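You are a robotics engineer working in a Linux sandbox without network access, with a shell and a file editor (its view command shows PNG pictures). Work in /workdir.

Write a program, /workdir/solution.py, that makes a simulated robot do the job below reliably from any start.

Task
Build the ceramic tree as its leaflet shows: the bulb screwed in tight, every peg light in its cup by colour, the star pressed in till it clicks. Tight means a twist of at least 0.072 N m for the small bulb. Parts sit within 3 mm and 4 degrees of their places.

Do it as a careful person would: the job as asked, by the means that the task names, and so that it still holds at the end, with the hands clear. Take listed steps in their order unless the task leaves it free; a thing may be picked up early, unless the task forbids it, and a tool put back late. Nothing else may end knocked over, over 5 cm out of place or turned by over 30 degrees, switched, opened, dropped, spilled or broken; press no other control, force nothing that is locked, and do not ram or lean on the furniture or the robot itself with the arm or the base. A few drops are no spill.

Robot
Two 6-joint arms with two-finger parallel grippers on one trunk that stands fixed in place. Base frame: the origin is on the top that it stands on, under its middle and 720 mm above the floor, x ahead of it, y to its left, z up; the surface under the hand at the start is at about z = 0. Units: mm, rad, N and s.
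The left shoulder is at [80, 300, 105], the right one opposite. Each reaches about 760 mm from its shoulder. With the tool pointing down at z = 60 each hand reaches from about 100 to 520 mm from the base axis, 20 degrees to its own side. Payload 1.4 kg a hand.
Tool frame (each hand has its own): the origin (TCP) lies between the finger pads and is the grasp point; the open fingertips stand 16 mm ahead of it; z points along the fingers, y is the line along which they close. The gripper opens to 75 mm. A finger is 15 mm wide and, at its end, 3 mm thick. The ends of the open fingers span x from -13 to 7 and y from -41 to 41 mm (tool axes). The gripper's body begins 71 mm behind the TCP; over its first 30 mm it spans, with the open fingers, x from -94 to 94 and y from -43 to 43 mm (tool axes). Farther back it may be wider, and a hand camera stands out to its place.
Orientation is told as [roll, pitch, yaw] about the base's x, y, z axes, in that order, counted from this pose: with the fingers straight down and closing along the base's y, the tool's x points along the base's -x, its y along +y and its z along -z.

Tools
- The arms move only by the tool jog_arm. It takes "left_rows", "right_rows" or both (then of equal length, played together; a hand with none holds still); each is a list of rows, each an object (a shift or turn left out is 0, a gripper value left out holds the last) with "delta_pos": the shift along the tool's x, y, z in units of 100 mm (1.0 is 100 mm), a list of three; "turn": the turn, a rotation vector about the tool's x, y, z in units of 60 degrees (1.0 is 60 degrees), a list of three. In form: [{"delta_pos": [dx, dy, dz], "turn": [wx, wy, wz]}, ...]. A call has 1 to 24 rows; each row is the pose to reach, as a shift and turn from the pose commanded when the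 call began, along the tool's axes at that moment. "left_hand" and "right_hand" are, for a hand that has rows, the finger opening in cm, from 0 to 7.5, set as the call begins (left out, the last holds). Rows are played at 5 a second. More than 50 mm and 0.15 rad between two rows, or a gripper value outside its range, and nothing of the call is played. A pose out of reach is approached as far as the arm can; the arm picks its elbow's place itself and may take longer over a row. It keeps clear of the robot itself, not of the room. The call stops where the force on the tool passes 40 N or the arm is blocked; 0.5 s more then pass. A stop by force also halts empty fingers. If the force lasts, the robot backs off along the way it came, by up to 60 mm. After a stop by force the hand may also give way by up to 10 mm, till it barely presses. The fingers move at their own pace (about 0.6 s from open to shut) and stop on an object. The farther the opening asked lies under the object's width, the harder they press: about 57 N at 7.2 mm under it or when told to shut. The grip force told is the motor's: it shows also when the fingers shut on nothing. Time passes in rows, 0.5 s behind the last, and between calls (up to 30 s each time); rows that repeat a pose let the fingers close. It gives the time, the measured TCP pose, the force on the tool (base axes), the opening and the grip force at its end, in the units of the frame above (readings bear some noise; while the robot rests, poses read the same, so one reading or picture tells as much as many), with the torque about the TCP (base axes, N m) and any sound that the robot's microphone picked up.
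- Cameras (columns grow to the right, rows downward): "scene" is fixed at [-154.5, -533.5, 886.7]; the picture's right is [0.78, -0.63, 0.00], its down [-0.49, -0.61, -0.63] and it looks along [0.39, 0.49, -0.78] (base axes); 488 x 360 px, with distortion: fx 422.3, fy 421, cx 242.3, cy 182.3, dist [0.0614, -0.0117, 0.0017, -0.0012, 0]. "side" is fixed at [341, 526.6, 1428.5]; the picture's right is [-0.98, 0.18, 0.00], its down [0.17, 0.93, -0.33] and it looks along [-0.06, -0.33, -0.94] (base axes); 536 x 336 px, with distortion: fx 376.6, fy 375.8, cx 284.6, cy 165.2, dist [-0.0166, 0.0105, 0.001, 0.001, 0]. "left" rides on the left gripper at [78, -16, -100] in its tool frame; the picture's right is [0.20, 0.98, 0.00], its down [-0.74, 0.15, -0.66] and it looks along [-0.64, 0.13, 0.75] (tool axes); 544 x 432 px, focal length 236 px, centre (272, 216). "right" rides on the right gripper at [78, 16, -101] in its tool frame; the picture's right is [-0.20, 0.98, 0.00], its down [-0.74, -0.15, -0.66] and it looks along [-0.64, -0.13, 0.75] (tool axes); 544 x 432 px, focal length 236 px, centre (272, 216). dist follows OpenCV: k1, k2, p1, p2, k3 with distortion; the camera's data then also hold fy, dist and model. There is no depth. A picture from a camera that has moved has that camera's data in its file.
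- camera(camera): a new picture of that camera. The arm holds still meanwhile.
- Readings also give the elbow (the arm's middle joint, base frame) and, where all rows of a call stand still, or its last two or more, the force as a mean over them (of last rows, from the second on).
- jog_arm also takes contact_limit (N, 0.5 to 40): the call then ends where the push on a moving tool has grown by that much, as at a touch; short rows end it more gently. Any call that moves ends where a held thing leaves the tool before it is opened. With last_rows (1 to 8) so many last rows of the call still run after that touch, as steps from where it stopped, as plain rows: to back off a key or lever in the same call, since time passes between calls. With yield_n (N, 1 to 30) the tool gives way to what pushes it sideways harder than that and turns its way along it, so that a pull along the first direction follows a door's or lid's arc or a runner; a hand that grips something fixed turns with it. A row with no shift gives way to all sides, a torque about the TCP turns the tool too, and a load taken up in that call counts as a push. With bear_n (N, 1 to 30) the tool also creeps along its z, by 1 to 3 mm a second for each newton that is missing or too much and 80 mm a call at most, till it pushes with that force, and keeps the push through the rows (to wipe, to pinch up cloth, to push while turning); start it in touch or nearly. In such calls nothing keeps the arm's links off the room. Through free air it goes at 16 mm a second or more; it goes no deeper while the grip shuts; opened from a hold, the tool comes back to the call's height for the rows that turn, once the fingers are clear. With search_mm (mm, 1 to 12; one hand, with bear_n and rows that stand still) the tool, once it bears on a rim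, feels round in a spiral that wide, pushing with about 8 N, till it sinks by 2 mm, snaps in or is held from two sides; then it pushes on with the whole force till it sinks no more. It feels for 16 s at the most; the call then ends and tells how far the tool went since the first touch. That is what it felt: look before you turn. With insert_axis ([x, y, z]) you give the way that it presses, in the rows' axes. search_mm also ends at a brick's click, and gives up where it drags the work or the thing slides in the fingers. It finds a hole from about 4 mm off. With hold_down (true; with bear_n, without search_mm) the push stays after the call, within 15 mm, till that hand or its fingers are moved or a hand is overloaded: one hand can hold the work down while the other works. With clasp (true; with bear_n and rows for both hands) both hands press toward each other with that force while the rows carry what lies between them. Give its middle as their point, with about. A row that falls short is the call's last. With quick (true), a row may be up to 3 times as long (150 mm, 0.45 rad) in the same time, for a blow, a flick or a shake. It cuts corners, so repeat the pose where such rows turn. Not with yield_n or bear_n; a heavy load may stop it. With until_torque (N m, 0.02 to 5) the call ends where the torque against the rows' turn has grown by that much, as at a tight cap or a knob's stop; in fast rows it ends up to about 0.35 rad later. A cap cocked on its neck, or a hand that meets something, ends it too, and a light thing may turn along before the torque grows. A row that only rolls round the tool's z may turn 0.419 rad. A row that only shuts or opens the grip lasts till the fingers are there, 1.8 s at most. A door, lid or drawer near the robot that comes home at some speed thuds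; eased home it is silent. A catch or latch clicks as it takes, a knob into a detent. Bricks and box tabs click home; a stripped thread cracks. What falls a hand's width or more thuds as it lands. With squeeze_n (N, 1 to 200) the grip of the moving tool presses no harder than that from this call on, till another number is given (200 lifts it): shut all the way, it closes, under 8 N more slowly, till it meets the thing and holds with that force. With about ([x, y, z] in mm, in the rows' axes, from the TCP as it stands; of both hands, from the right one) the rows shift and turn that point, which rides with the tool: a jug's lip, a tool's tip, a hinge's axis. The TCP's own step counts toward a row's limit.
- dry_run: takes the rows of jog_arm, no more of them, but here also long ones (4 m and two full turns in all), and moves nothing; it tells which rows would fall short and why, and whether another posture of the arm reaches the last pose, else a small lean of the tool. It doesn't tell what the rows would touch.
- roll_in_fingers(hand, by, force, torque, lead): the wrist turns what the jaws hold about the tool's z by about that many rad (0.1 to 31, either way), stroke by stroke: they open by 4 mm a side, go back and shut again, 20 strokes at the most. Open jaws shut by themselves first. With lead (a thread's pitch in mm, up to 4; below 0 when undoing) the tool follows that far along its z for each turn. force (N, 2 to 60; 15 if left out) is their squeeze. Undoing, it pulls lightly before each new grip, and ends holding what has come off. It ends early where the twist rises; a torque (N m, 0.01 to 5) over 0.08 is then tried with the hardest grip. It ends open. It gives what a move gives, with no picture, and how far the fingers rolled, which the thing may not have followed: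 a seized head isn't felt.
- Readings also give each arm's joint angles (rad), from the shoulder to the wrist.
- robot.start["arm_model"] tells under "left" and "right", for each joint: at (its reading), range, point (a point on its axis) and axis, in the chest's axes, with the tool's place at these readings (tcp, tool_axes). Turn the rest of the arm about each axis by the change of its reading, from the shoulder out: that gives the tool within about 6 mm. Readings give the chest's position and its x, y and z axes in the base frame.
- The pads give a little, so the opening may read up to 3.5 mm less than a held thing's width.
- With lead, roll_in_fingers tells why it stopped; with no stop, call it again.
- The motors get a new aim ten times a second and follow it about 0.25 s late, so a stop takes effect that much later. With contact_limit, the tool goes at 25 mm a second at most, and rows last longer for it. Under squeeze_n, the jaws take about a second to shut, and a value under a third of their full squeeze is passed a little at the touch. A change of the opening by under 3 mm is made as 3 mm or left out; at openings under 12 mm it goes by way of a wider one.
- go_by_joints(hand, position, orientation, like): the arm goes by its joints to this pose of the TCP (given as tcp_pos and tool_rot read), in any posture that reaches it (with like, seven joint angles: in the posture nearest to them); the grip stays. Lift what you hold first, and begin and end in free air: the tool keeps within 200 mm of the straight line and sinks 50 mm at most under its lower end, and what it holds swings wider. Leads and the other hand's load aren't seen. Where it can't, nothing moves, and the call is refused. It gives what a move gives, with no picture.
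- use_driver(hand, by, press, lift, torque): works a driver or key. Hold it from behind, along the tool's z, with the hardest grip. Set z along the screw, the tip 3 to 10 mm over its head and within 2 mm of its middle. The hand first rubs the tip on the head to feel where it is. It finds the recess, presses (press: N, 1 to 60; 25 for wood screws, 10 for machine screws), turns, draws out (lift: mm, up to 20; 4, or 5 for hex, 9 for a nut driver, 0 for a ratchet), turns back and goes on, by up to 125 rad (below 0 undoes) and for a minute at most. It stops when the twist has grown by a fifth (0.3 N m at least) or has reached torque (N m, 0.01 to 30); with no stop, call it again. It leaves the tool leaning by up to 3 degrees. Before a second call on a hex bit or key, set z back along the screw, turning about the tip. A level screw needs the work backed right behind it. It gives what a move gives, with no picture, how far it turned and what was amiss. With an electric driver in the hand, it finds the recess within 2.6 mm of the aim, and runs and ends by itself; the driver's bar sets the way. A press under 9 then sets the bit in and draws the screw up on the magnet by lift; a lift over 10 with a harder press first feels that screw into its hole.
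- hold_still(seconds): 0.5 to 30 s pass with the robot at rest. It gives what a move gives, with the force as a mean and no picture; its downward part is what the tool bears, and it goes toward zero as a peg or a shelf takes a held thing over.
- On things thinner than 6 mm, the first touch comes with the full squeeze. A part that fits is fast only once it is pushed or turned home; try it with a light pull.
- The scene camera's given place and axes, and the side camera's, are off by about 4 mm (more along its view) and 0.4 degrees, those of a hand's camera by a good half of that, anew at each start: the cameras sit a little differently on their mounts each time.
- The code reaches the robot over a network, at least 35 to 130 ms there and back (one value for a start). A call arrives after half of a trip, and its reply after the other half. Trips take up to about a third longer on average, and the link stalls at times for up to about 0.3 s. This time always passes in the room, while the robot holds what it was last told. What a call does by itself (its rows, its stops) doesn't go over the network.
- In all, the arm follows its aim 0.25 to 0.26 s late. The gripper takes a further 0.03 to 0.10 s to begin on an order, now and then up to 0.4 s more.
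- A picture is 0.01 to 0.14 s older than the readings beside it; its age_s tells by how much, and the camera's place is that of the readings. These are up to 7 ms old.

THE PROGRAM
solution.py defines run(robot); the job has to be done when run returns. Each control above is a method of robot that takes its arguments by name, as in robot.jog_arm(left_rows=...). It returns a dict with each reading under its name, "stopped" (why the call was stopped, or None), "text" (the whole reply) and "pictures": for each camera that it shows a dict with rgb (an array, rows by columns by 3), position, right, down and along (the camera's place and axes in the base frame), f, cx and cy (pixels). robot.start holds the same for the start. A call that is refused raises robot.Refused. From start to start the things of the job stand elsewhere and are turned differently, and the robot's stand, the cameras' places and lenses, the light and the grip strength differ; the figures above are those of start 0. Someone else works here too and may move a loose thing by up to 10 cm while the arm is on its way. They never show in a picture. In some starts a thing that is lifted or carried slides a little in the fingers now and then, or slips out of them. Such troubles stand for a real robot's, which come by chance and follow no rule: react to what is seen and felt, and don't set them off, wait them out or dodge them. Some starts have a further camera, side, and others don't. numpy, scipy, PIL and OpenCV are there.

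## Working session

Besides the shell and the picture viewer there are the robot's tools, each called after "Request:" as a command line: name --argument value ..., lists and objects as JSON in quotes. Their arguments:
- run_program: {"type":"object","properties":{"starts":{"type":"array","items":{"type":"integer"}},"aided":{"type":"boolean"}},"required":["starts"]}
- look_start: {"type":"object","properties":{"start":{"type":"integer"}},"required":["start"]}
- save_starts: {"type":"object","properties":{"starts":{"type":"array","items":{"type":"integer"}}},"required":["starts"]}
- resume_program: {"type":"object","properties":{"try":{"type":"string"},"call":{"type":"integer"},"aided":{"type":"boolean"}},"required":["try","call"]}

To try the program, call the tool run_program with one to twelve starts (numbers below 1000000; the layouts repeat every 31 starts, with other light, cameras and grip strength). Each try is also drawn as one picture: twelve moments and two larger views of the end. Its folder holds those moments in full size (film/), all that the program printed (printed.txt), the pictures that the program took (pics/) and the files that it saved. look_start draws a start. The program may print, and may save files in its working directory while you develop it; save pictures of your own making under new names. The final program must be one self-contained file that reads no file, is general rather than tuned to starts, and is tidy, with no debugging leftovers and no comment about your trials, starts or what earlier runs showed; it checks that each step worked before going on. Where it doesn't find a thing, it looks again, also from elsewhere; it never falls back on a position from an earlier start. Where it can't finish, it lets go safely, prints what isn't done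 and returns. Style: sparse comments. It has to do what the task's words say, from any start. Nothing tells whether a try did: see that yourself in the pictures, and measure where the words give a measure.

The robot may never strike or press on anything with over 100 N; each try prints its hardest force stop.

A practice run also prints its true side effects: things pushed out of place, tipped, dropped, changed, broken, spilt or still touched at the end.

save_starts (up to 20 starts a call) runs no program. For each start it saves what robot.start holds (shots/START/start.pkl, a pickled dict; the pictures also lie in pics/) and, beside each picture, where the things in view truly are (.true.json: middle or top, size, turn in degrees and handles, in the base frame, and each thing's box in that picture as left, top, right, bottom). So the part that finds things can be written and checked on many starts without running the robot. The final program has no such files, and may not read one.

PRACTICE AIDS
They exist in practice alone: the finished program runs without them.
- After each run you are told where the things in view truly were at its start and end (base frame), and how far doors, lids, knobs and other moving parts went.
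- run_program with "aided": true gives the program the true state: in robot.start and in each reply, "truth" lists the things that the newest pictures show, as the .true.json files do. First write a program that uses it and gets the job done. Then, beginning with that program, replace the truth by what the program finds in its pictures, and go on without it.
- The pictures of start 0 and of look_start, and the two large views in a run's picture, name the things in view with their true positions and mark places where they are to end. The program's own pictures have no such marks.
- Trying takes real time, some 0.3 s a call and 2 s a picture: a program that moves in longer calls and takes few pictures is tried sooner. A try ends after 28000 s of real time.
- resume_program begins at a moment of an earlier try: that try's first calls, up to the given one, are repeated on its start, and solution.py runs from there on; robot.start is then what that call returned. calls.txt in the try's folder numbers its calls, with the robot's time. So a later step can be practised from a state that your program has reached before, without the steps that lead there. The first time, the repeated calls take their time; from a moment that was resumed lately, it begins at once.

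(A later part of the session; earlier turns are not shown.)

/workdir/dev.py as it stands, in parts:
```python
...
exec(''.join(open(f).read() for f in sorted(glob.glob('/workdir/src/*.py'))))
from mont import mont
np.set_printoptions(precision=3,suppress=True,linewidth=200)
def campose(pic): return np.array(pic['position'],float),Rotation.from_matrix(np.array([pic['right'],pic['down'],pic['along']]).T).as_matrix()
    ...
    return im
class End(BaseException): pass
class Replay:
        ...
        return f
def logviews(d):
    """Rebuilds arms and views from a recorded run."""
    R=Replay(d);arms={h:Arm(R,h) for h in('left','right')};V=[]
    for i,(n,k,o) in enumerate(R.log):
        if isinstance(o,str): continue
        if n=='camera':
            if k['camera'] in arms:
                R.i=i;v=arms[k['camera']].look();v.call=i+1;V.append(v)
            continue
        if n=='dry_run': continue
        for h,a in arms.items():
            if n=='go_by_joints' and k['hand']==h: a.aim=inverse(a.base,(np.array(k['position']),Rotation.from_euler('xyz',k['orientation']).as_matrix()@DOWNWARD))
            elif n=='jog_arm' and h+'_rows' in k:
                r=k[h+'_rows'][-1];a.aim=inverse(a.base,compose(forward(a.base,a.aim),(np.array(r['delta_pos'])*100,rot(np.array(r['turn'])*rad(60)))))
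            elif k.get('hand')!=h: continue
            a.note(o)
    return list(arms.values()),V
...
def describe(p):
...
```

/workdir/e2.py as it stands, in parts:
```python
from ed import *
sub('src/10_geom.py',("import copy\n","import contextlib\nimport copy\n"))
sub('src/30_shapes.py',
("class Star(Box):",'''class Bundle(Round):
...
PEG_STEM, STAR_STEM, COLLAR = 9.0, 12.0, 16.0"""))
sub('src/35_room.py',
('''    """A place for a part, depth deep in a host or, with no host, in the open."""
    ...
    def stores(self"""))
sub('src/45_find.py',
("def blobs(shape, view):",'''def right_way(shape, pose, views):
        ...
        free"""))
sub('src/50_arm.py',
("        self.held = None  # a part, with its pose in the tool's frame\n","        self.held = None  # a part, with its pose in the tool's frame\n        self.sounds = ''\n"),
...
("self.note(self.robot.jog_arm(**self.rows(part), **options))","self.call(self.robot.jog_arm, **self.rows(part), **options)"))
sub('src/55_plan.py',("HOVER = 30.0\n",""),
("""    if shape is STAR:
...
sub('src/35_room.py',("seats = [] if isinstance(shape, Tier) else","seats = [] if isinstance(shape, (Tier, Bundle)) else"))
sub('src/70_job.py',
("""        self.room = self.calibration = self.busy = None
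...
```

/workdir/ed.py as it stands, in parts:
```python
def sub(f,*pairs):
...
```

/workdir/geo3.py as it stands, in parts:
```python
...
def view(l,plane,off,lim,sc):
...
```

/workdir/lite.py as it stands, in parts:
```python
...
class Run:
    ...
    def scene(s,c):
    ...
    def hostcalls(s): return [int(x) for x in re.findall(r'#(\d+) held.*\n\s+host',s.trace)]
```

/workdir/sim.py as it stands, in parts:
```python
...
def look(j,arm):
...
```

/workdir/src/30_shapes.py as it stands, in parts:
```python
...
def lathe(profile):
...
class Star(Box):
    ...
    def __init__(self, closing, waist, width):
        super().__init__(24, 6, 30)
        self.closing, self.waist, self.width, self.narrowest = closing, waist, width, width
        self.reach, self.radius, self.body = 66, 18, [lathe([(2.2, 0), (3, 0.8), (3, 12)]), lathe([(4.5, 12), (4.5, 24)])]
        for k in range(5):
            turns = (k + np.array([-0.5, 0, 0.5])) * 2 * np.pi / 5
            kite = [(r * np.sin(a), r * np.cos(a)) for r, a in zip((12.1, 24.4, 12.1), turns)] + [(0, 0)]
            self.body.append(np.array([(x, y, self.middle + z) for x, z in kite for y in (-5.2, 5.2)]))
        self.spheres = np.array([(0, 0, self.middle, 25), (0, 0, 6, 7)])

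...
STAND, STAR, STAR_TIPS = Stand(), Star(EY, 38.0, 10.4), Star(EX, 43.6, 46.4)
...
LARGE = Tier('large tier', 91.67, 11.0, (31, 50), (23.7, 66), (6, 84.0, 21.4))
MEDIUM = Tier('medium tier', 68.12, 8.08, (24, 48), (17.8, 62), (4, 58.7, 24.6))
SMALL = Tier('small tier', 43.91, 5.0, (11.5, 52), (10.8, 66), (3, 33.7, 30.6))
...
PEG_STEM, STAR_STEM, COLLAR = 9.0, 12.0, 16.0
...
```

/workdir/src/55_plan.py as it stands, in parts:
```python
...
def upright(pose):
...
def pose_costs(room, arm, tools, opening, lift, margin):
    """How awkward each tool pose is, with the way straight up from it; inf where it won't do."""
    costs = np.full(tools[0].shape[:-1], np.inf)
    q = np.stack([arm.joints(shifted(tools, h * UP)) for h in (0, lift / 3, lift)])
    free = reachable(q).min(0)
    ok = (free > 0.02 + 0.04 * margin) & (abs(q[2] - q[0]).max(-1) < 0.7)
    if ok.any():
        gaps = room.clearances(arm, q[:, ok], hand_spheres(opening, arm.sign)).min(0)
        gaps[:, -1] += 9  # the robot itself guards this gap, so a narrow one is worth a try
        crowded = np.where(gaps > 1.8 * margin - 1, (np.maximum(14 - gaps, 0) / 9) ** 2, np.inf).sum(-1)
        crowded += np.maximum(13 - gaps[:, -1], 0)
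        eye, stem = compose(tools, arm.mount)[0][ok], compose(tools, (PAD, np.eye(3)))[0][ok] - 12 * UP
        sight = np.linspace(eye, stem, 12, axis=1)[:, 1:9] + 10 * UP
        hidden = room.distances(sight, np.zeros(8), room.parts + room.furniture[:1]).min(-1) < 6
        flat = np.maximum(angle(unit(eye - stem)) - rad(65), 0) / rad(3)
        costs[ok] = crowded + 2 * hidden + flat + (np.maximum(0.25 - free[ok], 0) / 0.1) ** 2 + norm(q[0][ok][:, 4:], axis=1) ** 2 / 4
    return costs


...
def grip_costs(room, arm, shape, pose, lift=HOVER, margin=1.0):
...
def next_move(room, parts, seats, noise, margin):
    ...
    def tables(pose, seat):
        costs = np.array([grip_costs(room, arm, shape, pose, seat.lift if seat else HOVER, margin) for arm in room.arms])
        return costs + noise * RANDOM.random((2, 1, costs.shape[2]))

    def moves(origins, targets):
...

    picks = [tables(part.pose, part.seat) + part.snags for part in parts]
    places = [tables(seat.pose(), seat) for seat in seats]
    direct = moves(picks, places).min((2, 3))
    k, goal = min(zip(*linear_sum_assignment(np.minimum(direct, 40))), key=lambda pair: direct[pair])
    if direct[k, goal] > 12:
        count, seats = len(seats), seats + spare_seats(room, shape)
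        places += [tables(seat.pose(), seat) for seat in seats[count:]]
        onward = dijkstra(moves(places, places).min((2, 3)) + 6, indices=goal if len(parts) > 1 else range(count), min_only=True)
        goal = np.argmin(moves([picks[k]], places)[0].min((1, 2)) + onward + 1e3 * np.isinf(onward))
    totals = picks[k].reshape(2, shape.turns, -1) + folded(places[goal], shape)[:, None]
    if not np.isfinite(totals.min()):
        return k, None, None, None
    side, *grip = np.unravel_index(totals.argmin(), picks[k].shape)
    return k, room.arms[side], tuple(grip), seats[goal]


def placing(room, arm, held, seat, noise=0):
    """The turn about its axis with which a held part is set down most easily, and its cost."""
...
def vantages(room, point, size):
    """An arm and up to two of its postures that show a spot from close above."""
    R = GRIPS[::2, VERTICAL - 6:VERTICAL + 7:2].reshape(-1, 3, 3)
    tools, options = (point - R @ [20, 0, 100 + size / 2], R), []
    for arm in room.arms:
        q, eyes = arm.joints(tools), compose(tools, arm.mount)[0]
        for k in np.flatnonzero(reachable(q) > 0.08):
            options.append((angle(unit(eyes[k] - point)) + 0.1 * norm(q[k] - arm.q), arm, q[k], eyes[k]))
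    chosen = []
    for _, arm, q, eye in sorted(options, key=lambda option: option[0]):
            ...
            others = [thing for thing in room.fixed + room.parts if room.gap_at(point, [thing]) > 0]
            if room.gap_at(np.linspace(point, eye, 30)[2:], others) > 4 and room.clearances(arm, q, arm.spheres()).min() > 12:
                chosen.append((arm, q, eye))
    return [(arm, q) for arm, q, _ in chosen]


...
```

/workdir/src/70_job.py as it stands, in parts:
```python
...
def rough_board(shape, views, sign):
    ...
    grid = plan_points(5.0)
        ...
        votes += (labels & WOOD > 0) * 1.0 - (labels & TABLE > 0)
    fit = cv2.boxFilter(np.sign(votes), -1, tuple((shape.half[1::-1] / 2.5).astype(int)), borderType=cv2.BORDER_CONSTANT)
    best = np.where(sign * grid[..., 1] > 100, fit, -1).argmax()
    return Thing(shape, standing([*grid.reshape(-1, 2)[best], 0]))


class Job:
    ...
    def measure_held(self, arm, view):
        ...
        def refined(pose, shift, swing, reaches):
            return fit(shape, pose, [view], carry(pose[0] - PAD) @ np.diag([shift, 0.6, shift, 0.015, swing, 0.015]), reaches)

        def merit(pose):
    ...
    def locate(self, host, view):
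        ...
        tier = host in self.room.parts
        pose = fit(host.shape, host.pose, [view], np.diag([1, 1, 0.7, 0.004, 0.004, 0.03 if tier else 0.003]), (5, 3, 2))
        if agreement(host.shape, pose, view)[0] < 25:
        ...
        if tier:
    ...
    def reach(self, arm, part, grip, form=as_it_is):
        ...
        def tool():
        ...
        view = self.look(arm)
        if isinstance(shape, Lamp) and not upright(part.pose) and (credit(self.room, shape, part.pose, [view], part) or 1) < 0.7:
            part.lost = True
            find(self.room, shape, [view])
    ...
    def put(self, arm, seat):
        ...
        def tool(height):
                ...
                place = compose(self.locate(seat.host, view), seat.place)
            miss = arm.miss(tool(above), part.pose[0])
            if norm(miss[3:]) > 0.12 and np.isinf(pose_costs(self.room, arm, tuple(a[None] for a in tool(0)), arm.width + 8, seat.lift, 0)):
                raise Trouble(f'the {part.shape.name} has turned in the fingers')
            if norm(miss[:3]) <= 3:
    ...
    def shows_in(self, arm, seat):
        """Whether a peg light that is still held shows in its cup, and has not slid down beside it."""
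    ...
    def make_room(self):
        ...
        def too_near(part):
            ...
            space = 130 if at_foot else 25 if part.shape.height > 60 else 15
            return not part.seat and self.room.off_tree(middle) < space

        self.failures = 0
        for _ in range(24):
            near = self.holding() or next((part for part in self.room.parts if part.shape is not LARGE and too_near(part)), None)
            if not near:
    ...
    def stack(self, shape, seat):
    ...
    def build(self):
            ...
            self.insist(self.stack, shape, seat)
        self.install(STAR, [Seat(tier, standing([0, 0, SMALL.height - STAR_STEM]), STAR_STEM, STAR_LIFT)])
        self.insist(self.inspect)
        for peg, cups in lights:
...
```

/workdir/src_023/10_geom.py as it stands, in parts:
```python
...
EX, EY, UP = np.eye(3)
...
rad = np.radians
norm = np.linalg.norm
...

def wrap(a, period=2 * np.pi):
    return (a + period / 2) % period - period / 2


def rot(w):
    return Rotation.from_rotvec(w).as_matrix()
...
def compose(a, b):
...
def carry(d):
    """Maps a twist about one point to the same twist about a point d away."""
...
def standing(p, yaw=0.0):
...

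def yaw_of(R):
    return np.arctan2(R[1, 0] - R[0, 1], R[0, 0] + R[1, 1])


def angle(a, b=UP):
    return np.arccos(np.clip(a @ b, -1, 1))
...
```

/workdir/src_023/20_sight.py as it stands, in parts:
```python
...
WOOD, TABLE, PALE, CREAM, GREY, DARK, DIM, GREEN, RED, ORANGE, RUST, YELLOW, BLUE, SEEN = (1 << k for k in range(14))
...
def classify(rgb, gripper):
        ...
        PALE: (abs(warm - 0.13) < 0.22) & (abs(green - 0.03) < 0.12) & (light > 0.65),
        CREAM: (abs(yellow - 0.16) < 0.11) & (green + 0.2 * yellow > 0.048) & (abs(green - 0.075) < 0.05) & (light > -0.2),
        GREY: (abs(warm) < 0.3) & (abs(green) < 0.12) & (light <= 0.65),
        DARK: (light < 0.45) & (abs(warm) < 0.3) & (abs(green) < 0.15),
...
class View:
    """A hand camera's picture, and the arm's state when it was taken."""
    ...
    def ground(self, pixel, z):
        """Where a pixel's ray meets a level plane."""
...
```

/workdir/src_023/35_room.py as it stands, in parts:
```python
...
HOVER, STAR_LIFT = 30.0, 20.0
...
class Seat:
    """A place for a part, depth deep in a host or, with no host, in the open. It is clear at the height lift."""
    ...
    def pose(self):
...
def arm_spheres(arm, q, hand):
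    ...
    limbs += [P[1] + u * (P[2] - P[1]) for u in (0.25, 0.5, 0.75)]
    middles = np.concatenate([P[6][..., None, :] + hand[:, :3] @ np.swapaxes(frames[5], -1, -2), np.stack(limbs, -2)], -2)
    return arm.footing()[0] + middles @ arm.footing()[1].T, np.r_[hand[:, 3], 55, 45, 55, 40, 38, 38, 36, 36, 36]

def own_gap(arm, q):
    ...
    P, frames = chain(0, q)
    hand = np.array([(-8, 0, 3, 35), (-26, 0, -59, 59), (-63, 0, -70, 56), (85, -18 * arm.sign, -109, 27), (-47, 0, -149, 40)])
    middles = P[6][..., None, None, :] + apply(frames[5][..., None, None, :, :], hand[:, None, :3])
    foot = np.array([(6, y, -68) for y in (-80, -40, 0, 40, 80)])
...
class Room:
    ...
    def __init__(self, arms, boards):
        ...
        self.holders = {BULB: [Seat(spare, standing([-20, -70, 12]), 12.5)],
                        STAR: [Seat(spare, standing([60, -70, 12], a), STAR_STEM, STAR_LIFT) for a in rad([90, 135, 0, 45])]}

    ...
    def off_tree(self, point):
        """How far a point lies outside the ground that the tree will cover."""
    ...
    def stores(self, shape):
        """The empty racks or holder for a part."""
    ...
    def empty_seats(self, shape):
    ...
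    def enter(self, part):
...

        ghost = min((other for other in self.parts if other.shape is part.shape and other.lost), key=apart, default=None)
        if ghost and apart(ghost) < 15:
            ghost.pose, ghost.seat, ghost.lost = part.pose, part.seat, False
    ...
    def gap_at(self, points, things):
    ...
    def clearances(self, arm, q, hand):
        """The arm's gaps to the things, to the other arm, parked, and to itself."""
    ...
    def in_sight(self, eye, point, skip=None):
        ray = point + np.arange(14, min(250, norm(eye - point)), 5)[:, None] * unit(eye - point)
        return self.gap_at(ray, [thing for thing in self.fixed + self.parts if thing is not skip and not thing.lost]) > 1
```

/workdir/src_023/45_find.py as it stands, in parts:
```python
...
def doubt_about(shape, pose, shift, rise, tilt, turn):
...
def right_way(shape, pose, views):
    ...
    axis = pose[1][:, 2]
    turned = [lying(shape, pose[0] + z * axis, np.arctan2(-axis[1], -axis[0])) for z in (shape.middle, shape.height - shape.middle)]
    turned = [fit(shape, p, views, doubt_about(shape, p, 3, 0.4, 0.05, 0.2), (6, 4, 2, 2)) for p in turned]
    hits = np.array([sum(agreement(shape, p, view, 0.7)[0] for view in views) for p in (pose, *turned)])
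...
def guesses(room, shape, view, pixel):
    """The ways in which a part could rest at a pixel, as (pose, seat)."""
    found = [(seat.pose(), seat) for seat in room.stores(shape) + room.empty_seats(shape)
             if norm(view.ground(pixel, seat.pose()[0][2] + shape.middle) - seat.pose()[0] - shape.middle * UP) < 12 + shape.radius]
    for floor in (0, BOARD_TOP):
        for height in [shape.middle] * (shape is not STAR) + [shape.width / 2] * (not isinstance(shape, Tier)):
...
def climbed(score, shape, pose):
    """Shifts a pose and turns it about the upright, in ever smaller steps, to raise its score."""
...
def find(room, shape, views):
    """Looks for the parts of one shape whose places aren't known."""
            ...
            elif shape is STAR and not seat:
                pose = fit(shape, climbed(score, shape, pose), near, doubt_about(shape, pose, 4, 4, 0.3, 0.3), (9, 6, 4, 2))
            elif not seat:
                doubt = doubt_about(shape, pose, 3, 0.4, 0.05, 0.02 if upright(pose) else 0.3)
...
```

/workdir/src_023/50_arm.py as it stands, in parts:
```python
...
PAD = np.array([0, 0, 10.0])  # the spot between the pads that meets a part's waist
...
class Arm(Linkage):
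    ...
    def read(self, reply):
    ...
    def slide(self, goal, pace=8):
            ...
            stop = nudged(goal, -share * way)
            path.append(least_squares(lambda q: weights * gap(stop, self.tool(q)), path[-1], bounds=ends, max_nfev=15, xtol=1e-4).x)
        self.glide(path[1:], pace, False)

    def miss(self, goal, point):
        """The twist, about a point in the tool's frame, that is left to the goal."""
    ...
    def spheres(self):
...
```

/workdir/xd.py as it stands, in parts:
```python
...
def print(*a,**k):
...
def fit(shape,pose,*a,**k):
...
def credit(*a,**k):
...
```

```bash
cd /workdir && export OMP_NUM_THREADS=1 OPENBLAS_NUM_THREADS=1 && cat > t66.py <<'E'
from lite import *
for n in ('105','119'):
    r=Run(f'runs/024_start{n}')
    for c in r.hostcalls()[4::4]+r.hostcalls()[-1:]:
        j,a,v,host=r.scene(c)
        if not a.held or not isinstance(host.shape,Tier): continue
        a.look=lambda:v
        seat=min((Seat(host,standing(cup-PEG_STEM*UP),PEG_STEM) for cup in host.shape.cups),key=lambda s:norm(s.pose()[0]-a.pose()[0]))
        ok=j.shows_in(a,seat);P=compose(a.pose(),a.held.pose)
        if a.held.shape is STAR: j.look(a);print('star',a.held.pose[1].round(3)[1],a.held.pose[0].round(1))
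        print(n,c,a.held.shape.name,ok,(P[0]-seat.pose()[0]).round(1),round(np.degrees(angle(P[1][:,2]))),round(placing(j.room,a,a.held,seat)[1],1))
for n in ('103','96','109'):
    arms,V=None,None
    r=Run(f'runs/024_start{n}');cs=sorted(r.V)[:22];j=r.scene(min(c for c in r.V if c>=min(r.CK)))[0];V=[]
    for c in cs:
        z=r.V[c];a=j.arms[z.side=='right'];a.width=z.width;p=r.R.log[c-1][2]['pictures'][z.side];V.append(View(dict(p,rgb=cv2.imdecode(p['rgb'],1)),a,z.state));a.held=None
    old=[describe(p) for p in j.room.parts if isinstance(p.shape,Tier)];j.room.parts=[]
    for sh in (LARGE,MEDIUM,SMALL): find(j.room,sh,V)
    print(n,old,[(describe(p),round(credit(j.room,p.shape,p.pose,V,p),2)) for p in j.room.parts])
E
timeout 400 python3 t66.py
```

```text
105 263 red peg light True [-1.8 -1.1 29.2] 0 0.8
105 322 yellow peg light True [-1.2 -0.1 31.4] 1 1.0
105 375 yellow peg light True [ 3.7  1.8 30.2] 2 0.7
105 490 blue peg light True [-0.6 -0.3 31.2] 1 0.6
105 554 blue peg light True [-0.8 -0.5 27.9] 1 2.3
105 653 orange peg light True [-0.4 -2.4 32. ] 1 1.1
star [ 0. -1. -0.] [26.2  0.6 41.6]
105 713 star True [ 0.3 32.8 53.4] 0 1.5
star [ 0. -1. -0.] [26.9  0.7 41.3]
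105 718 star True [-0.7 33.9 49.7] 0 1.8
119 258 red peg light True [-2.1 -2.9 28.9] 0 0.7
119 308 red peg light True [-2.1  1.8 29.2] 1 9.5
119 356 yellow peg light True [ 2.2 -0.5 12. ] 1 1.0
119 409 yellow peg light True [ 0.6 -0.4 13.2] 1 1.4
119 499 blue peg light True [-0.6  0.5 11.9] 1 1.1
119 563 blue peg light True [-0.1  1.8 14.2] 1 9.0
119 656 orange peg light True [ 0.6  0.1 11.1] 0 2.8
star [ 0. -1. -0.] [23.2  0.6 39.8]
119 713 star True [ 1.9 34.7 48.1] 0 1.4
star [ 0. -1. -0.] [23.2  0.6 39.8]
119 713 star True [ 1.9 34.7 48.1] 0 1.4
103 ['lart(430,386,42.7 T1 y24)', 'medt(411,-190,41.0 T1 y12)', 'smat(352,61,33.1 T0 y18)'] [('lart(430,386,42.8 T0 y24)', np.float64(0.57)), ('medt(411,-190,41.4 T1 y12)', np.float64(0.58)), ('smat(352,60,33.2 T0 y18)', np.float64(0.66))]
96 ['lart(475,396,43.6 T0 y35)', 'medt(406,-243,41.2 T0 y74)', 'smat(448,-5,40.0 T9 y98)'] [('lart(475,396,43.7 T0 y35)', np.float64(0.57)), ('medt(406,-244,41.4 T0 y74)', np.float64(0.67)), ('smat(448,-5,40.2 T9 y98)', np.float64(0.67))]
109 ['lart(416,399,43.8 T0 y37)', 'medt(374,-232,41.2 T0 y44)', 'smat(376,169,43.2 T0 y-3)'] [('lart(416,399,43.9 T0 y37)', np.float64(0.62)), ('medt(374,-232,41.3 T0 y44)', np.float64(0.69)), ('smat(376,169,43.1 T0 y-3)', np.float64(0.61))]
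```

```bash
cd /workdir && export OMP_NUM_THREADS=1 OPENBLAS_NUM_THREADS=1 && cp solution.py /tmp/before.py && python3 - <<'E'
from ed import *
W='''def wrap(a, period=2 * np.pi):
    return (a + period / 2) % period - period / 2


'''
Y='''def yaw_of(R):
    return np.arctan2(R[1, 0] - R[0, 1], R[0, 0] + R[1, 1])


'''
sub('src/10_geom.py',(W,''),(Y,''))
s=open('xd.py').read();open('xd.py','w').write(W+Y+s)
s=open('dev.py').read();open('dev.py','w').write(s.replace("from mont import mont\n","from mont import mont\n"+W+Y))
sub('src/20_sight.py',
("""        CREAM: (abs(yellow - 0.16) < 0.11) & (green + 0.2 * yellow > 0.048) & (abs(green - 0.075) < 0.05) & (light > -0.2),
""","""        CREAM: ((abs(yellow - 0.16) < 0.11) & (green + 0.2 * yellow > 0.048)
                & (abs(green - 0.075) < 0.05) & (light > -0.2)),
"""))
sub('src/30_shapes.py',
("""        self.reach, self.radius, self.body = 66, 18, [lathe(""","""        self.reach, self.radius = 66, 18
        self.body = [lathe("""))
sub('src/35_room.py',
("""    middles = np.concatenate([P[6][..., None, :] + hand[:, :3] @ np.swapaxes(frames[5], -1, -2), np.stack(limbs, -2)], -2)
""","""    in_hand = P[6][..., None, :] + hand[:, :3] @ np.swapaxes(frames[5], -1, -2)
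    middles = np.concatenate([in_hand, np.stack(limbs, -2)], -2)
"""),
("(-63, 0, -70, 56), (85,","(-63, 0, -70, 56),\n                     (85,"),
("STAR_STEM, STAR_LIFT) for a in rad([90","STAR_STEM, STAR_LIFT)\n                               for a in rad([90"),
("""        ghost = min((other for other in self.parts if other.shape is part.shape and other.lost), key=apart, default=None)
""","""        lost = [other for other in self.parts if other.shape is part.shape and other.lost]
        ghost = min(lost, key=apart, default=None)
"""),
("""        return self.gap_at(ray, [thing for thing in self.fixed + self.parts if thing is not skip and not thing.lost]) > 1
""","""        others = [thing for thing in self.fixed + self.parts if thing is not skip and not thing.lost]
        return self.gap_at(ray, others) > 1
"""))
sub('src/45_find.py',
("-axis[0])) for z in (shape.middle,","-axis[0]))\n              for z in (shape.middle,"),
("""    found = [(seat.pose(), seat) for seat in room.stores(shape) + room.empty_seats(shape)
             if norm(view.ground(pixel, seat.pose()[0][2] + shape.middle) - seat.pose()[0] - shape.middle * UP) < 12 + shape.radius]
""","""    found = []
    for seat in room.stores(shape) + room.empty_seats(shape):
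        middle = seat.pose()[0] + shape.middle * UP
        if norm(view.ground(pixel, middle[2]) - middle) < 12 + shape.radius:
            found.append((seat.pose(), seat))
"""),
("""                pose = fit(shape, climbed(score, shape, pose), near, doubt_about(shape, pose, 4, 4, 0.3, 0.3), (9, 6, 4, 2))
""","""                doubt = doubt_about(shape, pose, 4, 4, 0.3, 0.3)
                pose = fit(shape, climbed(score, shape, pose), near, doubt, (9, 6, 4, 2))
"""))
sub('src/50_arm.py',
("path[-1], bounds=ends, max_nfev","path[-1],\n                                      bounds=ends, max_nfev"))
sub('src/55_plan.py',
("""        costs[ok] = crowded + 2 * hidden + flat + (np.maximum(0.25 - free[ok], 0) / 0.1) ** 2 + norm(q[0][ok][:, 4:], axis=1) ** 2 / 4
""","""        cramped = (np.maximum(0.25 - free[ok], 0) / 0.1) ** 2 + norm(q[0][ok][:, 4:], axis=1) ** 2 / 4
        costs[ok] = crowded + 2 * hidden + flat + cramped
"""),
("""        costs = np.array([grip_costs(room, arm, shape, pose, seat.lift if seat else HOVER, margin) for arm in room.arms])
""","""        lift = seat.lift if seat else HOVER
        costs = np.array([grip_costs(room, arm, shape, pose, lift, margin) for arm in room.arms])
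"""),
("""        onward = dijkstra(moves(places, places).min((2, 3)) + 6, indices=goal if len(parts) > 1 else range(count), min_only=True)
""","""        ends = goal if len(parts) > 1 else range(count)
        onward = dijkstra(moves(places, places).min((2, 3)) + 6, indices=ends, min_only=True)
"""),
("""            if room.gap_at(np.linspace(point, eye, 30)[2:], others) > 4 and room.clearances(arm, q, arm.spheres()).min() > 12:
""","""            sight = np.linspace(point, eye, 30)[2:]
            if room.gap_at(sight, others) > 4 and room.clearances(arm, q, arm.spheres()).min() > 12:
"""))
sub('src/70_job.py',
("""    fit = cv2.boxFilter(np.sign(votes), -1, tuple((shape.half[1::-1] / 2.5).astype(int)), borderType=cv2.BORDER_CONSTANT)
    best = np.where(sign * grid[..., 1] > 100, fit, -1).argmax()
""","""    size = tuple((shape.half[1::-1] / 2.5).astype(int))
    overlap = cv2.boxFilter(np.sign(votes), -1, size, borderType=cv2.BORDER_CONSTANT)
    best = np.where(sign * grid[..., 1] > 100, overlap, -1).argmax()
"""),
("""            return fit(shape, pose, [view], carry(pose[0] - PAD) @ np.diag([shift, 0.6, shift, 0.015, swing, 0.015]), reaches)
""","""            doubt = carry(pose[0] - PAD) @ np.diag([shift, 0.6, shift, 0.015, swing, 0.015])
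            return fit(shape, pose, [view], doubt, reaches)
"""),
("0.03 if tier else 0.003]), (5, 3, 2))","0.03 if tier else 0.003]))"),
("""        if isinstance(shape, Lamp) and not upright(part.pose) and (credit(self.room, shape, part.pose, [view], part) or 1) < 0.7:
""","""        may_roll = isinstance(shape, Lamp) and not upright(part.pose)
        if may_roll and (credit(self.room, shape, part.pose, [view], part) or 1) < 0.7:
"""),
("""            miss = arm.miss(tool(above), part.pose[0])
            if norm(miss[3:]) > 0.12 and np.isinf(pose_costs(self.room, arm, tuple(a[None] for a in tool(0)), arm.width + 8, seat.lift, 0)):
""","""            miss, lowest = arm.miss(tool(above), part.pose[0]), tuple(a[None] for a in tool(0))
            if norm(miss[3:]) > 0.12 and np.isinf(pose_costs(self.room, arm, lowest, arm.width + 8, seat.lift, 0)):
"""),
("""            return not part.seat and self.room.off_tree(middle) < space
""","""            return part.shape is not LARGE and not part.seat and self.room.off_tree(middle) < space
"""),
("next((part for part in self.room.parts if part.shape is not LARGE and too_near(part)), None)","next(filter(too_near, self.room.parts), None)"))
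E
./mk.sh && awk 'length>120' solution.py | wc -l; diff /tmp/before.py solution.py | grep -c '^[<>]'; (timeout 200 python3 sim.py 32 > /tmp/s1.txt 2>&1 &) ; timeout 200 python3 t66.py | tail -5 | cut -c1-220; sleep 15; cut -c1-300 /tmp/s1.txt; cat > t67.py <<'E'
from lite import *
R=Replay('runs/024_start105');j=Job(R)
try: j.build()
except End as e: print('end',e)
print(R.i,len(j.room.parts),[describe(p) for p in j.room.parts][:6])
E
timeout 300 python3 t67.py
```

```text
1964 solution.py
0
78
star [ 0. -1. -0.] [23.2  0.6 39.8]
119 713 star True [ 1.9 34.7 48.1] 0 1.4
103 ['lart(430,386,42.7 T1 y24)', 'medt(411,-190,41.0 T1 y12)', 'smat(352,61,33.1 T0 y18)'] [('lart(430,386,42.8 T0 y24)', np.float64(0.57)), ('medt(411,-190,41.4 T1 y12)', np.float64(0.58)), ('smat(352,60,33.2 T0 y18)',
96 ['lart(475,396,43.6 T0 y35)', 'medt(406,-243,41.2 T0 y74)', 'smat(448,-5,40.0 T9 y98)'] [('lart(475,396,43.7 T0 y35)', np.float64(0.57)), ('medt(406,-244,41.4 T0 y74)', np.float64(0.67)), ('smat(448,-5,40.2 T9 y98)', 
109 ['lart(416,399,43.8 T0 y37)', 'medt(374,-232,41.2 T0 y44)', 'smat(376,169,43.2 T0 y-3)'] [('lart(416,399,43.9 T0 y37)', np.float64(0.62)), ('medt(374,-232,41.3 T0 y44)', np.float64(0.69)), ('smat(376,169,43.1 T0 y-3)
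32 ok 46s rbul1  >0   llar2  >0 lred1  >1 lred1  >1 lred2  >1 ryel1  >1 ryel1  >1 ryel1  >1 rmed2  >0 lblu1  >1 lblu2  >1 rblu2  >1 rblu2  >1 lsma2  >0 lora2  >1 rora2  >1 rora2  >4 rsta3  >2
end diverged at 249: camera vs jog_arm
249 17 ['medt(384,-221,41.0 T0 y-10)', 'smat(461,41,43.2 T0 y71)', 'stas(431,-415,42.2 S)', 'redl(275,413,28.5 S)', 'redl(158,85,6.2 T90 y132)', 'yell(271,-378,28.5 S)']
```

```bash
cd /workdir && free -m | head -2; cat /sys/fs/cgroup/memory.max 2>/dev/null; cat > t68.py <<'E'
import resource,pickle,types
exec(open('solution.py').read())
def rss(): return resource.getrusage(resource.RUSAGE_SELF).ru_maxrss//1024
a=rss();src=open('dev.py').read();exec(src[src.index('class End'):src.index('def logviews')])
R=Replay('runs/024_start105');b=rss();j=Job(R)
try: j.build()
except End: pass
print('imports',a,'recording',b-a,'peak without recording',rss()-(b-a))
E
OMP_NUM_THREADS=1 python3 t68.py; cp solution.py final_025.py; md5sum solution.py
```

```text
               total        used        free      shared  buff/cache   available
Mem:            3984         327        3256          13         629        3656
imports 99 recording 61 peak without recording 249
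5705f1333a71ec457fe7ee0434bda4ca  solution.py
```

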